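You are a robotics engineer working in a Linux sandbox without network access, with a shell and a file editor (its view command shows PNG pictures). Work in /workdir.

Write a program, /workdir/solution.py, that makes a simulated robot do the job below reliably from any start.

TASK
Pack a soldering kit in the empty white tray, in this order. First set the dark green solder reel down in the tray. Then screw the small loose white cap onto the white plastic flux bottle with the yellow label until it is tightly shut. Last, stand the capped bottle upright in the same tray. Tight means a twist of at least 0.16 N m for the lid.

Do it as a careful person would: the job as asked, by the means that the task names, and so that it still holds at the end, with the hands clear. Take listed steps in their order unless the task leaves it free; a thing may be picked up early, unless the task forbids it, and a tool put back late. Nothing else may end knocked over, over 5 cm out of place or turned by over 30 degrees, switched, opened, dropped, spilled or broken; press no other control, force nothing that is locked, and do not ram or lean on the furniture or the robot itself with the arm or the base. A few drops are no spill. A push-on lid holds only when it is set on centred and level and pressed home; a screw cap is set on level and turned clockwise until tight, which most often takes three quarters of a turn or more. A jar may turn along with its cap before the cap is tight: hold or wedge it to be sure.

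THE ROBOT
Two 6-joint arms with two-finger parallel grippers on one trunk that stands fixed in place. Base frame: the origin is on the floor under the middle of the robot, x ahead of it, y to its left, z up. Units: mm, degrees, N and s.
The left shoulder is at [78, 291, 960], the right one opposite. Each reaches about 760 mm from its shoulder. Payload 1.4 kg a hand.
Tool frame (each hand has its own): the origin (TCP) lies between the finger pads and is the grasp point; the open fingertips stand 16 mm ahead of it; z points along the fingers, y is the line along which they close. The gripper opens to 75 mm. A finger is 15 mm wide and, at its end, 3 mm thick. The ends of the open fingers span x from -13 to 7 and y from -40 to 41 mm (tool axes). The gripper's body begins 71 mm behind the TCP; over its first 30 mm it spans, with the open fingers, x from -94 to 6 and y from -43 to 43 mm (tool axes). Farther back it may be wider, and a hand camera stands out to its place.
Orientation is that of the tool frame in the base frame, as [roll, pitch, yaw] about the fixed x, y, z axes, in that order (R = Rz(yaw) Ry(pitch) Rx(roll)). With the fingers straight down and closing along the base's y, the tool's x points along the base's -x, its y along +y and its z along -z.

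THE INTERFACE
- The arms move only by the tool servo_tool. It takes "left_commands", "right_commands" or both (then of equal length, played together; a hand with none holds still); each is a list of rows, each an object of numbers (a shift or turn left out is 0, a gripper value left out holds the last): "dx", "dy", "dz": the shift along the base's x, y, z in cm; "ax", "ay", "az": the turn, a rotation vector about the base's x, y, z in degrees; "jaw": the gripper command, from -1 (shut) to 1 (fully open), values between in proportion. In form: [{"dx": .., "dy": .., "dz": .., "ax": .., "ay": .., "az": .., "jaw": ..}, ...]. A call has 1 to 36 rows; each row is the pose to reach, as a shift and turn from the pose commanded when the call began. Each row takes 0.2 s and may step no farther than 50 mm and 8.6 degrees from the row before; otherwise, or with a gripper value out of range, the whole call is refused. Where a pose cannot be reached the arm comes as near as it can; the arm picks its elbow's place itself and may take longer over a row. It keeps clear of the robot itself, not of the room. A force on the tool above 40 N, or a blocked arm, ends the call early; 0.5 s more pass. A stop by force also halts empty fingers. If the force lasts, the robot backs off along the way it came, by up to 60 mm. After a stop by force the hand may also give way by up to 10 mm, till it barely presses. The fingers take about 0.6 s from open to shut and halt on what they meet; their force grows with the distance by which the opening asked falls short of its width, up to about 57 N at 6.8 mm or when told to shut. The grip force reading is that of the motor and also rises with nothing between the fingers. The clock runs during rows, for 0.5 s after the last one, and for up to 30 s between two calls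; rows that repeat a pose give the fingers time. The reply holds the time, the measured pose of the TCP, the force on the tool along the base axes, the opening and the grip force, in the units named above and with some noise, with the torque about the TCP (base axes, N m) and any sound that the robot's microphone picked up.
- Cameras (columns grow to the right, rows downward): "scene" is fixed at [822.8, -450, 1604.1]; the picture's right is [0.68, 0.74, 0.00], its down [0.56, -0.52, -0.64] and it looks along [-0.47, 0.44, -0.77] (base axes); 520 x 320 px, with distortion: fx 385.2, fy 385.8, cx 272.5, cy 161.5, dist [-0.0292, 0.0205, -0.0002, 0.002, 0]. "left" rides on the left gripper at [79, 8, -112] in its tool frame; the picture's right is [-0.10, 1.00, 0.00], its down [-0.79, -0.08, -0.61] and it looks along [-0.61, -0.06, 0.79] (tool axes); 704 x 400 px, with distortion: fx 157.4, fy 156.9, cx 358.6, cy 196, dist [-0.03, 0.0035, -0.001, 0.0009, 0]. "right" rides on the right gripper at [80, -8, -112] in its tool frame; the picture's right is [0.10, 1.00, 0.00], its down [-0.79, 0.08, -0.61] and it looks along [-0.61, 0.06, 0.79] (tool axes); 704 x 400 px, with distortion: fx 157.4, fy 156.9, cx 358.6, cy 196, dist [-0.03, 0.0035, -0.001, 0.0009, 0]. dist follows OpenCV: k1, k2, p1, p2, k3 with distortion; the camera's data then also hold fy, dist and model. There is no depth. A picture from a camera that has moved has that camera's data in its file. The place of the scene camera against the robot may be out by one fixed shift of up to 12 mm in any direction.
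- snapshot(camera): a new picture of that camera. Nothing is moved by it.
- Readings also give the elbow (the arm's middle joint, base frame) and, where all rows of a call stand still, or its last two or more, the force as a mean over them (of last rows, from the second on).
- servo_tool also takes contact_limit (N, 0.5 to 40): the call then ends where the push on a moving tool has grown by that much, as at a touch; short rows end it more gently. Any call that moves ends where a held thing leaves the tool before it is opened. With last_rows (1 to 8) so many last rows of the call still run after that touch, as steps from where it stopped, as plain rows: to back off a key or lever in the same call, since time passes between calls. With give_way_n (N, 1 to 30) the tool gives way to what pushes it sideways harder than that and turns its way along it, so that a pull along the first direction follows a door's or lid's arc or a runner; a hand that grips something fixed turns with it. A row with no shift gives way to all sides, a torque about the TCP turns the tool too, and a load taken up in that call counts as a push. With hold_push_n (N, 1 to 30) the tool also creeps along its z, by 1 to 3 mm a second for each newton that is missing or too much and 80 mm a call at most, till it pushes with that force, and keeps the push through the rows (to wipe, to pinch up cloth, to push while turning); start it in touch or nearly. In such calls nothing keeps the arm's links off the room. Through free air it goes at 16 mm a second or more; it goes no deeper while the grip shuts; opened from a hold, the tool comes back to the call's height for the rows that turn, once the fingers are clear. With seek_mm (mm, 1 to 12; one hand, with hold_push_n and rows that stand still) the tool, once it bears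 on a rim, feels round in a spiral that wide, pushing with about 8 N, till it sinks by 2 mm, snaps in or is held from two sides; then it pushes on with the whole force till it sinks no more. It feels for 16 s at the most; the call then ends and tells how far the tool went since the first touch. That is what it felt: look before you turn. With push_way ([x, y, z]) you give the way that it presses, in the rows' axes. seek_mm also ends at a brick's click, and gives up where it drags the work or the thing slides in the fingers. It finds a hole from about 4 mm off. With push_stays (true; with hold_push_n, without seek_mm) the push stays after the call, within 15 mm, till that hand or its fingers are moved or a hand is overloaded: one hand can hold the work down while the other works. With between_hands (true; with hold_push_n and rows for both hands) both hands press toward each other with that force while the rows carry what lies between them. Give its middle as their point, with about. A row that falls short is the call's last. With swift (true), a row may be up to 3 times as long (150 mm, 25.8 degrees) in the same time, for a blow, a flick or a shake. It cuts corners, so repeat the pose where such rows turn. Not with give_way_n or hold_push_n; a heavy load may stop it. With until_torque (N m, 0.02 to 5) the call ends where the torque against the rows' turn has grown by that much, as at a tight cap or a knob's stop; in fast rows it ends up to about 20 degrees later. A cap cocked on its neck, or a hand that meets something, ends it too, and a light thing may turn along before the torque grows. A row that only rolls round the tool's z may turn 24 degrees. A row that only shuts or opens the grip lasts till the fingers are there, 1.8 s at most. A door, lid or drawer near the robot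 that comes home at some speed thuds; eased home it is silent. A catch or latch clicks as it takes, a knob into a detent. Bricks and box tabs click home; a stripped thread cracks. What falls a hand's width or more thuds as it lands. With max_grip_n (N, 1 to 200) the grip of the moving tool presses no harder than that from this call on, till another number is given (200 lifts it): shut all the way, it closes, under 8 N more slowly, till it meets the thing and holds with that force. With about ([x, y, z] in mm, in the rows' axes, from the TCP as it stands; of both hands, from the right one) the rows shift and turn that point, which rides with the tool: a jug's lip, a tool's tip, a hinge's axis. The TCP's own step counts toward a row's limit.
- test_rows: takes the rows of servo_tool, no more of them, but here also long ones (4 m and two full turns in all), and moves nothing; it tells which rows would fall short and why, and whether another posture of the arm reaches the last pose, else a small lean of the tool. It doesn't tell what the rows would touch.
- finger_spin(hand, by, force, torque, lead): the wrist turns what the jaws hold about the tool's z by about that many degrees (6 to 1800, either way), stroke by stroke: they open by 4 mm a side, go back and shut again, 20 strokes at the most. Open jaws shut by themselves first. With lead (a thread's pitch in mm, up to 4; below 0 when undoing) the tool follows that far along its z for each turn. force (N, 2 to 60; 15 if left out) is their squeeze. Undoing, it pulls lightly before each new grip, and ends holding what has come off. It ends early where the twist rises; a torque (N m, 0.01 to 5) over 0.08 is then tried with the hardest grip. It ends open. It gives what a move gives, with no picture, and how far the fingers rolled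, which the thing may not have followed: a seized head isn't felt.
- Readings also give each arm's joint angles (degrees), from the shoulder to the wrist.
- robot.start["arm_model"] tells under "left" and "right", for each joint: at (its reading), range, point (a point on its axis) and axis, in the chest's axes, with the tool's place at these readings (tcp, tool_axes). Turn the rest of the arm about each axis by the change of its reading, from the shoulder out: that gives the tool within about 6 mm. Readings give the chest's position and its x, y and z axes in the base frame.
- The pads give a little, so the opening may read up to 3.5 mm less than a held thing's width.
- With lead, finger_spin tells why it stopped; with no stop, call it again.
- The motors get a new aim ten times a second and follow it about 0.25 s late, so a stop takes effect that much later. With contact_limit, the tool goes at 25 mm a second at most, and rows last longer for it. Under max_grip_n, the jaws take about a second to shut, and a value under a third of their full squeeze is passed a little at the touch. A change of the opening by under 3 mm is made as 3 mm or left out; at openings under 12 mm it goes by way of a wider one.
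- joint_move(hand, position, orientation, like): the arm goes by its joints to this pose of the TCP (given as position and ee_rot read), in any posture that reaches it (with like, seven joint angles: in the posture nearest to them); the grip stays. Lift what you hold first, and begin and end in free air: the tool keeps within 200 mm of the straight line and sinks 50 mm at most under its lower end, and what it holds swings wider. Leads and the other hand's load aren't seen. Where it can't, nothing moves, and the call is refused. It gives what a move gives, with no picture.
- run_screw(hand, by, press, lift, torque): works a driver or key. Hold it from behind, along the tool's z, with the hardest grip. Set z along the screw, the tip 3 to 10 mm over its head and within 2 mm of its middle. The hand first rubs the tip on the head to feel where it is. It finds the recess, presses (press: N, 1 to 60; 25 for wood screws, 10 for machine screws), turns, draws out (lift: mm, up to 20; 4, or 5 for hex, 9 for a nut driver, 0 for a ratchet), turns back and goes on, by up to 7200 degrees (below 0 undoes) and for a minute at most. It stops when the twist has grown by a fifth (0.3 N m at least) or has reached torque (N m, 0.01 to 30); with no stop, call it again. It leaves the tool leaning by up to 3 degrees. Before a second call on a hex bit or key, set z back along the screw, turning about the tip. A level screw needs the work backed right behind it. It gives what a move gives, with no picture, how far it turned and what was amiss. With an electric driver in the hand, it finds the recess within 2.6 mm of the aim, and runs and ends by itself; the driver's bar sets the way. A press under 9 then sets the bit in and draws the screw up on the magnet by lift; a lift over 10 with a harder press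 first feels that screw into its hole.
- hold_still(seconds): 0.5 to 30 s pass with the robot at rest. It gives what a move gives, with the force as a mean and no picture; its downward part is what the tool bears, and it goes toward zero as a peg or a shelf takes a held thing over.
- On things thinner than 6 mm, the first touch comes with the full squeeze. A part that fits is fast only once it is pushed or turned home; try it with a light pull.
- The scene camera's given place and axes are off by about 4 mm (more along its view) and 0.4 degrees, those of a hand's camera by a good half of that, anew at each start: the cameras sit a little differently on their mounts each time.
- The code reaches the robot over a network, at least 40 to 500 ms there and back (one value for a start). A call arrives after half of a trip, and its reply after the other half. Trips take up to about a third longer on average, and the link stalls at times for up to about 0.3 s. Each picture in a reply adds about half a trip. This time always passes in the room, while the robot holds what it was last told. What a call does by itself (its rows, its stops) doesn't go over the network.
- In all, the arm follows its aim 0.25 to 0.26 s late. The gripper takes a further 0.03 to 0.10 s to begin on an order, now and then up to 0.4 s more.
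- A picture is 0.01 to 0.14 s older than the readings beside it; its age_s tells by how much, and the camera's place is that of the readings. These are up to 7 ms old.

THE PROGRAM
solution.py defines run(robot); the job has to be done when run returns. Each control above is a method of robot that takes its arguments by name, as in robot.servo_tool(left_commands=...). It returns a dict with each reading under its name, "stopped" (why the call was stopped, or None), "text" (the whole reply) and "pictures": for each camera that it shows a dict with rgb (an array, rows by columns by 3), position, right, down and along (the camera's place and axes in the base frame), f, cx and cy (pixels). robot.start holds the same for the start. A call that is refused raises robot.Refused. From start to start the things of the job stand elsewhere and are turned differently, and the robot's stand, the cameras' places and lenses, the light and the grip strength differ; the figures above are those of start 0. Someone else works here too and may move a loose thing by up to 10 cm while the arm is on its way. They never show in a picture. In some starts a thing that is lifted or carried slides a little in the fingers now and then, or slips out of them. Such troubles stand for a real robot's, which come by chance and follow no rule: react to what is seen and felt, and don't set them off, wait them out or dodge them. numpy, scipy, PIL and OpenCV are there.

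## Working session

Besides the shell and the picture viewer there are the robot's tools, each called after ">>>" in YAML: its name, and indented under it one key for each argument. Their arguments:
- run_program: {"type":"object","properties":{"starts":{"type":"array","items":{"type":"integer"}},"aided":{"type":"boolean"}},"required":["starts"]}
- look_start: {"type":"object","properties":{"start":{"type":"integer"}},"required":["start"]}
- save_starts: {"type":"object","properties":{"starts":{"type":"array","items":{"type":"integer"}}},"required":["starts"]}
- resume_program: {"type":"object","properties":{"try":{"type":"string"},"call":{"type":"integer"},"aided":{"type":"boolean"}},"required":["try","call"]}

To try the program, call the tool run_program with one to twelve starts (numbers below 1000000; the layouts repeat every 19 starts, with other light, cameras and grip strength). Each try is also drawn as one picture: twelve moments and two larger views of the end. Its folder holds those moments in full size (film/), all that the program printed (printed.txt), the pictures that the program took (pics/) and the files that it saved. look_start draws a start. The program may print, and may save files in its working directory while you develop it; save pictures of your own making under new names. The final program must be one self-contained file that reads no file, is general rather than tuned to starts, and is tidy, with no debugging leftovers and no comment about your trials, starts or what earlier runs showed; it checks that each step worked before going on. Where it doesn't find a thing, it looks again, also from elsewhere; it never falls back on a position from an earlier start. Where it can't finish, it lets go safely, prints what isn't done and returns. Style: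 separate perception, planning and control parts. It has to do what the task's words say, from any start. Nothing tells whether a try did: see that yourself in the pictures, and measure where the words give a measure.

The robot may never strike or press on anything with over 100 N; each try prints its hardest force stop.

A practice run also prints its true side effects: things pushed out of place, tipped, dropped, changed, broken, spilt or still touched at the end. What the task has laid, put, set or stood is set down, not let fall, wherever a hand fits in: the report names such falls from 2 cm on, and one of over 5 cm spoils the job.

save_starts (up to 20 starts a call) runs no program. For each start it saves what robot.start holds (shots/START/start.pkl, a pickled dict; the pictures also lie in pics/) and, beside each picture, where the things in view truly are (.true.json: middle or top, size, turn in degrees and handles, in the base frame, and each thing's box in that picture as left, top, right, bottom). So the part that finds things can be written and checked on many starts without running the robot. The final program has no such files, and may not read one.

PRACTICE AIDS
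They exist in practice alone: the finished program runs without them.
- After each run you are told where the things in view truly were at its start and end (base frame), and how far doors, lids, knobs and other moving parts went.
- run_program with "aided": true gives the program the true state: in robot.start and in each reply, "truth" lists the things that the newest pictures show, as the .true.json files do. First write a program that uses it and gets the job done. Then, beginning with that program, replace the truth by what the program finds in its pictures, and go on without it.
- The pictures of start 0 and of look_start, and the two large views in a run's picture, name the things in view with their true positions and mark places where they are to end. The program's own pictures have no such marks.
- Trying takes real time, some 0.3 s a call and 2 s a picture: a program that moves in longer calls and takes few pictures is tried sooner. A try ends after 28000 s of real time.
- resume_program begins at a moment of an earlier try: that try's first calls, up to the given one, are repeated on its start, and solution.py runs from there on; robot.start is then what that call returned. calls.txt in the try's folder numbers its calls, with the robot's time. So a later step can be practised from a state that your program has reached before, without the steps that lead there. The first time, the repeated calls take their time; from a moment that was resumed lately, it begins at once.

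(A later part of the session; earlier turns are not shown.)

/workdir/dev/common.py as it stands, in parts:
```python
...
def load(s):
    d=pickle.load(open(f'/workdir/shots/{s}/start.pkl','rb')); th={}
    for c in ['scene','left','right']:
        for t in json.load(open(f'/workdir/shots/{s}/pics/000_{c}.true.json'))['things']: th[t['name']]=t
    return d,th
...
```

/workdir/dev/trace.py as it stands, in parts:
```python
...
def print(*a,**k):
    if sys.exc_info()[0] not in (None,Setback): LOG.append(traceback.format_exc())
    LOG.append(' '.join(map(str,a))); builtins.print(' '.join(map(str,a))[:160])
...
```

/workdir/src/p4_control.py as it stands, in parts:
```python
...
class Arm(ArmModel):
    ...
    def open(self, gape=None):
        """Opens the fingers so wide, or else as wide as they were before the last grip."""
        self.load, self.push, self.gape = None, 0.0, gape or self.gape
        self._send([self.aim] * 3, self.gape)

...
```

View /workdir/runs/040_start213/film.png

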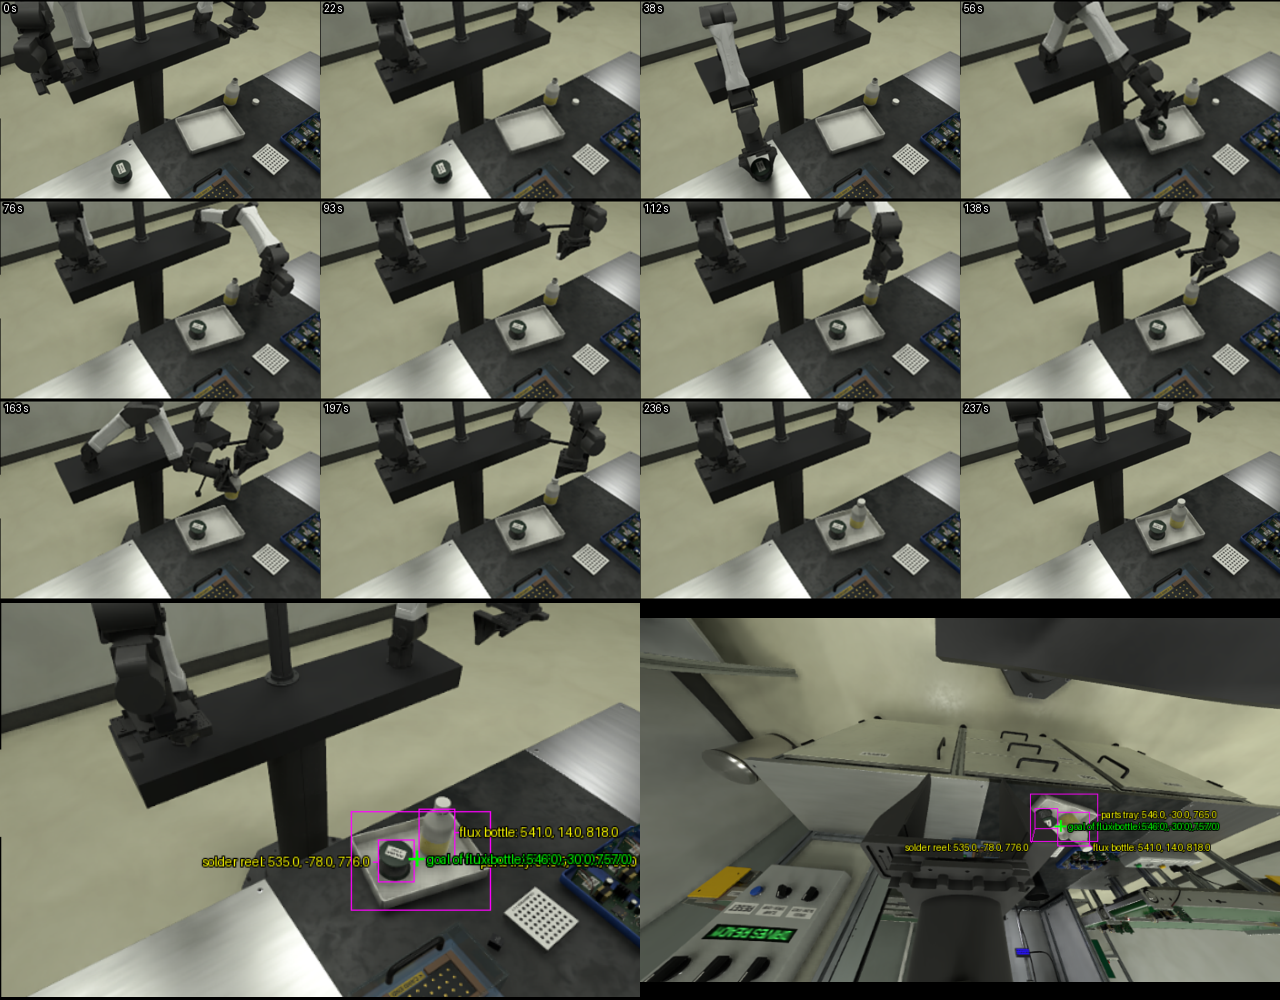

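View /workdir/runs/040_start220/film.png

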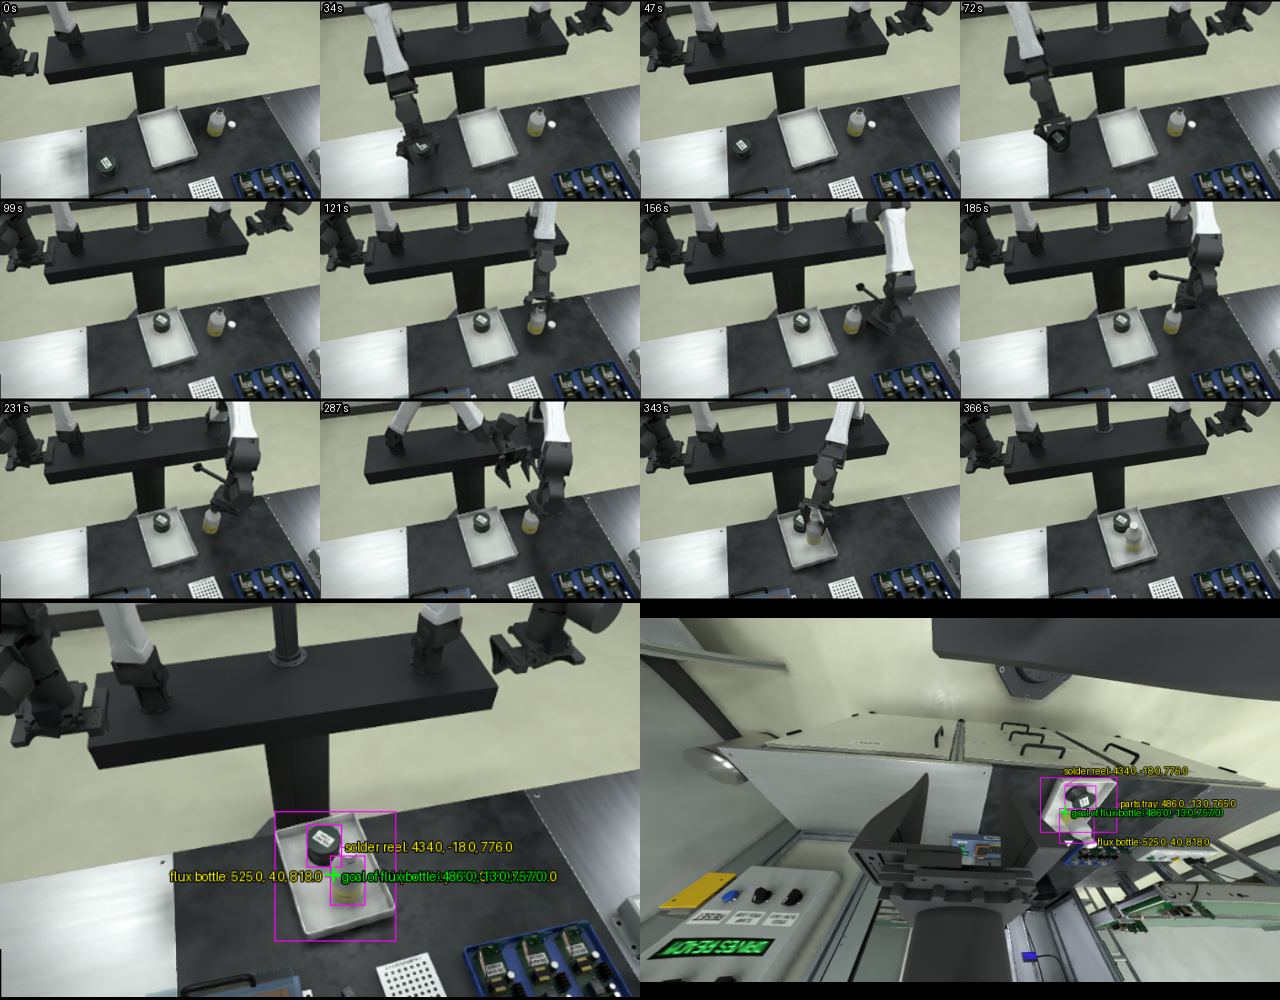

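View /workdir/runs/040_start221/film.png

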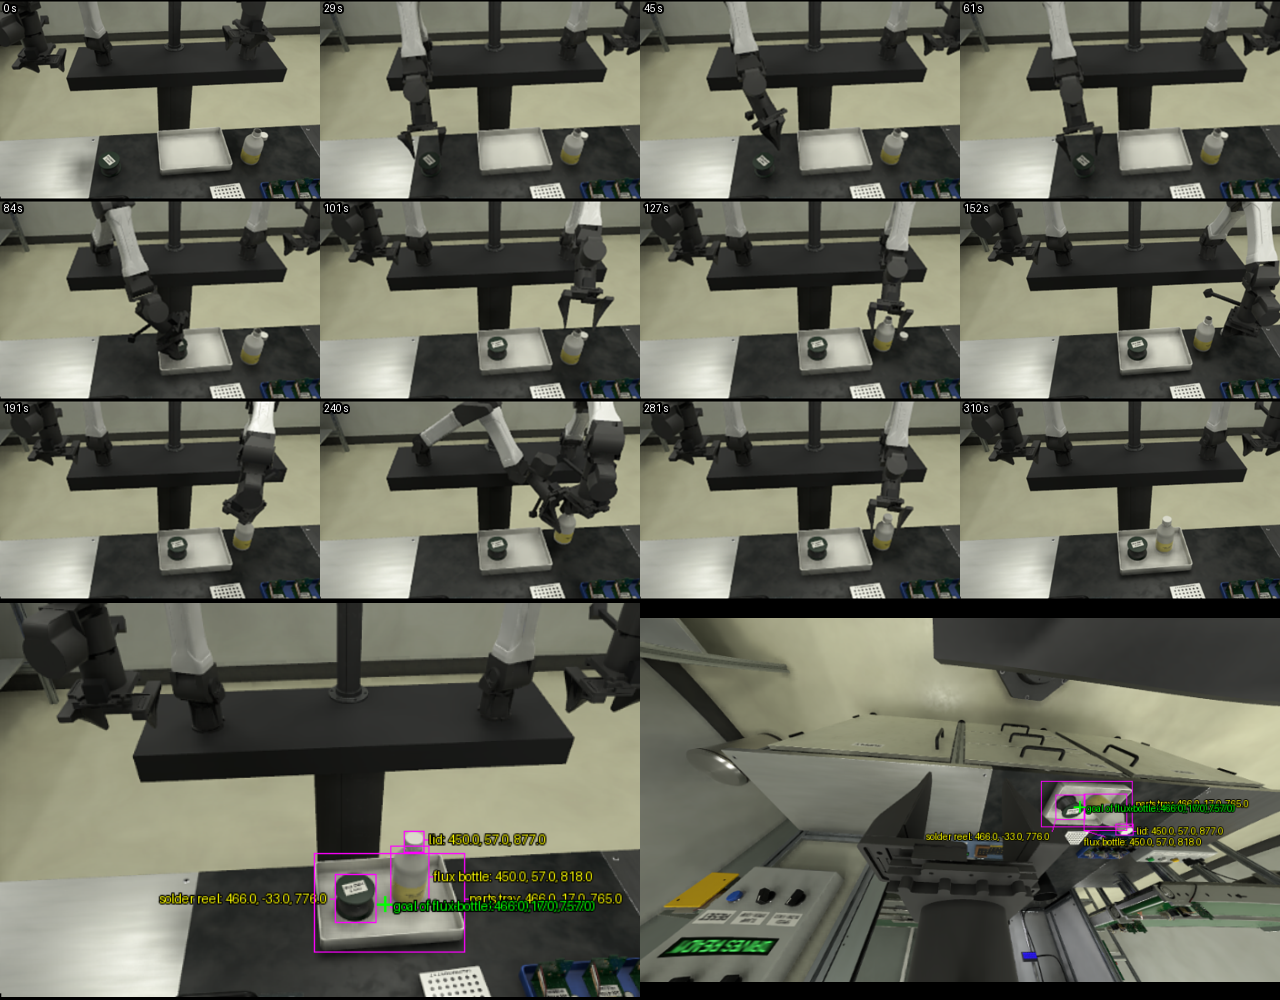

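```bash
cd /workdir && for s in 213 220 221 223; do echo == $s; ls runs/040_start$s runs/040_start$s/film | tr '\n' ' '; echo; ls runs/040_start$s/pics | grep png | tail -8 | tr '\n' ' '; echo; done; sed -n 1,60p runs/040_start221/calls.txt | cut -c1-160
```

```text
== 213
runs/040_start213: calls.txt film film.png pics printed.txt solution.py  runs/040_start213/film: 00_0s.png 01_22s.png 02_38s.png 03_56s.png 04_76s.png 05_93s.png 06_112s.png 07_138s.png 08_163s.png 09_197s.png 10_236s.png 11_237s.png 
145_left.png 150_left.png 152_left.png 154_left.png 157_left.png 163_left.png 166_scene.png 167_scene.png 
== 220
runs/040_start220: calls.txt film film.png pics printed.txt solution.py  runs/040_start220/film: 00_0s.png 01_34s.png 02_47s.png 03_72s.png 04_99s.png 05_121s.png 06_156s.png 07_185s.png 08_231s.png 09_287s.png 10_343s.png 11_366s.png 
191_left.png 193_left.png 195_left.png 196_scene.png 198_left.png 204_left.png 207_scene.png 208_scene.png 
== 221
runs/040_start221: calls.txt film film.png pics printed.txt solution.py  runs/040_start221/film: 00_0s.png 01_29s.png 02_45s.png 03_61s.png 04_84s.png 05_101s.png 06_127s.png 07_152s.png 08_191s.png 09_240s.png 10_281s.png 11_310s.png 
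206_left.png 212_left.png 214_left.png 216_left.png 219_left.png 226_left.png 228_scene.png 229_scene.png 
== 223
runs/040_start223: calls.txt film film.png pics printed.txt solution.py  runs/040_start223/film: 00_0s.png 01_25s.png 02_44s.png 03_61s.png 04_80s.png 05_105s.png 06_132s.png 07_162s.png 08_197s.png 09_232s.png 10_294s.png 11_306s.png 
165_left.png 171_left.png 175_left.png 177_left.png 179_left.png 186_left.png 188_scene.png 189_scene.png 
1 4.0 s servo_tool
2 4.1 s snapshot
3 7.7 s servo_tool
4 7.8 s snapshot
5 10.5 s servo_tool
6 10.6 s snapshot
7 15.8 s servo_tool
8 15.9 s snapshot
9 19.7 s servo_tool
10 19.8 s snapshot
11 22.5 s servo_tool
12 22.6 s snapshot
13 24.1 s servo_tool
14 28.5 s servo_tool
15 28.6 s snapshot
16 30.3 s servo_tool
17 31.6 s servo_tool
18 31.7 s snapshot
19 33.2 s servo_tool
20 34.4 s servo_tool
21 34.5 s snapshot
22 36.0 s servo_tool
23 37.4 s servo_tool
24 38.6 s servo_tool
25 39.8 s servo_tool
26 40.1 s snapshot
27 42.0 s servo_tool
28 42.0 s snapshot
29 45.2 s servo_tool
30 46.4 s servo_tool
31 47.3 s servo_tool
32 48.9 s servo_tool
33 50.3 s servo_tool
34 50.4 s snapshot
35 54.5 s servo_tool
36 54.6 s snapshot
37 56.0 s servo_tool
38 60.5 s servo_tool
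39 60.6 s snapshot
40 62.2 s servo_tool
41 63.4 s servo_tool
42 64.6 s servo_tool
43 64.7 s snapshot
44 66.3 s servo_tool
45 67.5 s servo_tool
46 67.6 s snapshot
47 69.0 s servo_tool
48 70.4 s servo_tool
49 71.6 s servo_tool
50 72.8 s servo_tool
51 72.9 s snapshot
52 74.9 s servo_tool
53 75.0 s snapshot
54 78.5 s servo_tool
55 78.5 s snapshot
56 80.5 s servo_tool
57 81.7 s servo_tool
58 81.7 s snapshot
59 84.2 s servo_tool
60 85.6 s servo_tool
```

```bash
cd /workdir && python - <<'E'
from PIL import Image
import json,glob,numpy as np
def proj(j,p):
    d=np.array(p)-np.array(j['position'])
    z=d@np.array(j['along']);return j['cx']+j['f']*(d@np.array(j['right']))/z, j['cy']+j['f']*(d@np.array(j['down']))/z
tiles=[]
for s,p,hands in((213,(541,14,850),['157_left','163_left']),(220,(525,4,850),['198_left','204_left'])):
    d=f'runs/040_start{s}/pics/'
    f=sorted(glob.glob(d+'*_scene.png'))[-1]
    js=sorted(glob.glob(d+'*_scene.json'))
    j=json.load(open(js[-1]));
    if 'position' not in j: print(j.keys())
    u,v=proj(j,p)
    row=[Image.open(f).crop((int(u-40),int(v-40),int(u+40),int(v+40))).resize((400,400),Image.LANCZOS)]
    for h in hands:
        row.append(Image.open(d+h+'.png').crop((230,60,490,320)).resize((400,400),Image.LANCZOS))
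    tiles.append(row)
W=Image.new('RGB',(1200,800))
for i,r in enumerate(tiles):
    for k,t in enumerate(r): W.paste(t,(400*k,400*i))
W.save('view/end_caps.png')
E
for s in 220 223; do python - <<E
from PIL import Image
import glob
fs=sorted(glob.glob('/workdir/runs/040_start$s/pics/*_scene.png'))[:6]
print([f[-13:] for f in fs])
E
done
```

```text
['000_scene.png', '025_scene.png', '027_scene.png', '111_scene.png', '196_scene.png', '207_scene.png']
['000_scene.png', '025_scene.png', '027_scene.png', '082_scene.png', '188_scene.png', '189_scene.png']
```

View /workdir/view/end_caps.png

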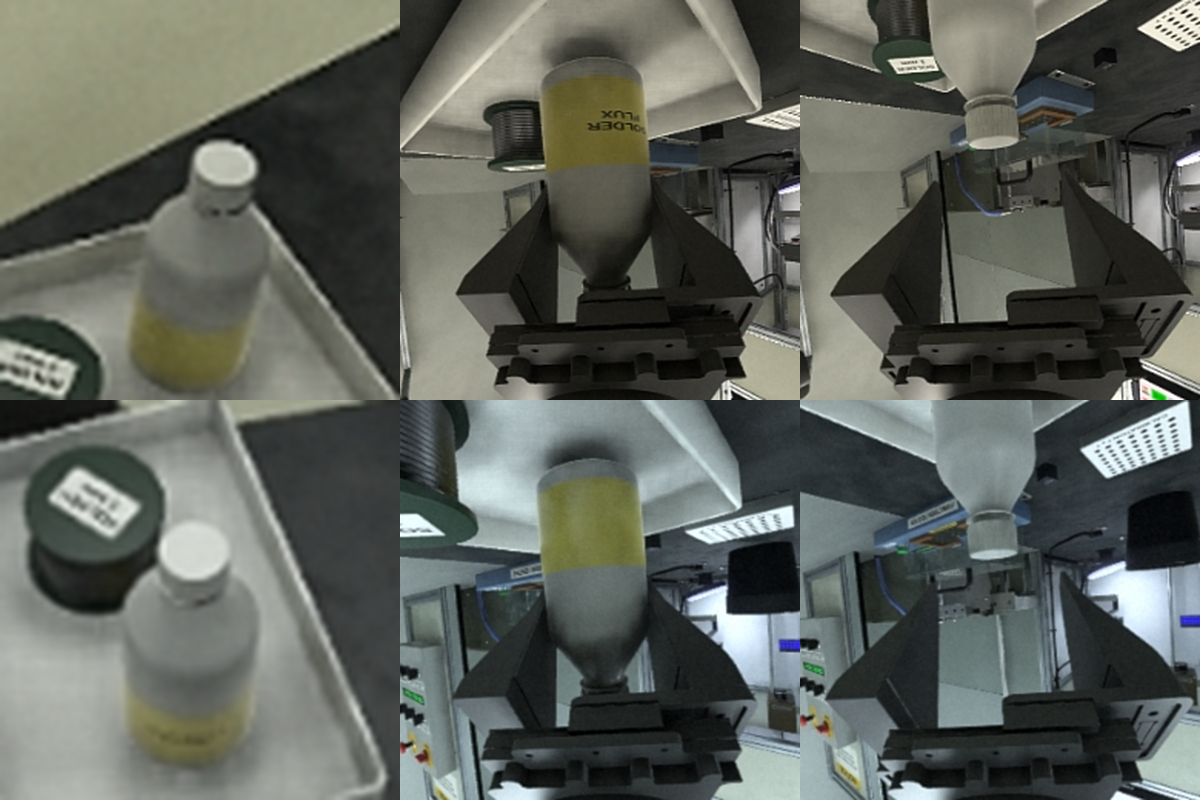

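```bash
cd /workdir && python - <<'E'
from PIL import Image
import glob
W=Image.new('RGB',(520*3,320*2))
for i,s in enumerate((220,223)):
    d=f'runs/040_start{s}/pics/'
    print(s,[f.split('/')[-1] for f in sorted(glob.glob(d+'*.png'))[:18]])
    W.paste(Image.open(d+'000_scene.png'),(0,320*i))
    W.paste(Image.open(d+'027_scene.png'),(1040,320*i))
    r=[f for f in sorted(glob.glob(d+'*_right.png')) if f.split('/')[-1]<'025'][-1]
    W.paste(Image.open(r).crop((92,40,612,360)),(520,320*i))
W.save('view/moved_reel.png')
E
```

```text
220 ['000_left.png', '000_right.png', '000_scene.png', '002_left.png', '005_left.png', '007_left.png', '010_right.png', '012_right.png', '015_right.png', '019_right.png', '025_scene.png', '027_scene.png', '031_right.png', '034_right.png', '037_right.png', '043_right.png', '045_right.png', '049_right.png']
223 ['000_left.png', '000_right.png', '000_scene.png', '002_left.png', '005_left.png', '007_left.png', '010_right.png', '012_right.png', '015_right.png', '019_right.png', '025_scene.png', '027_scene.png', '031_right.png', '036_right.png', '039_right.png', '045_right.png', '048_right.png', '050_right.png']
```

View /workdir/view/moved_reel.png

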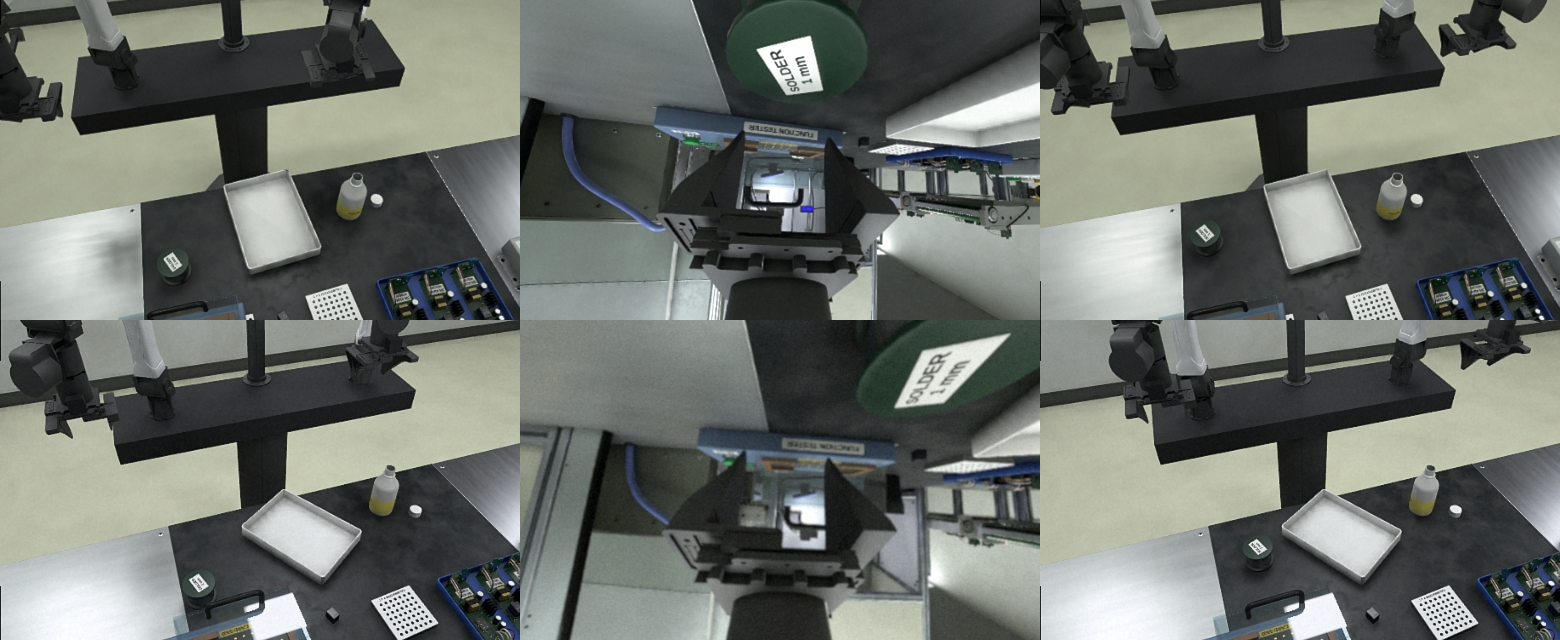

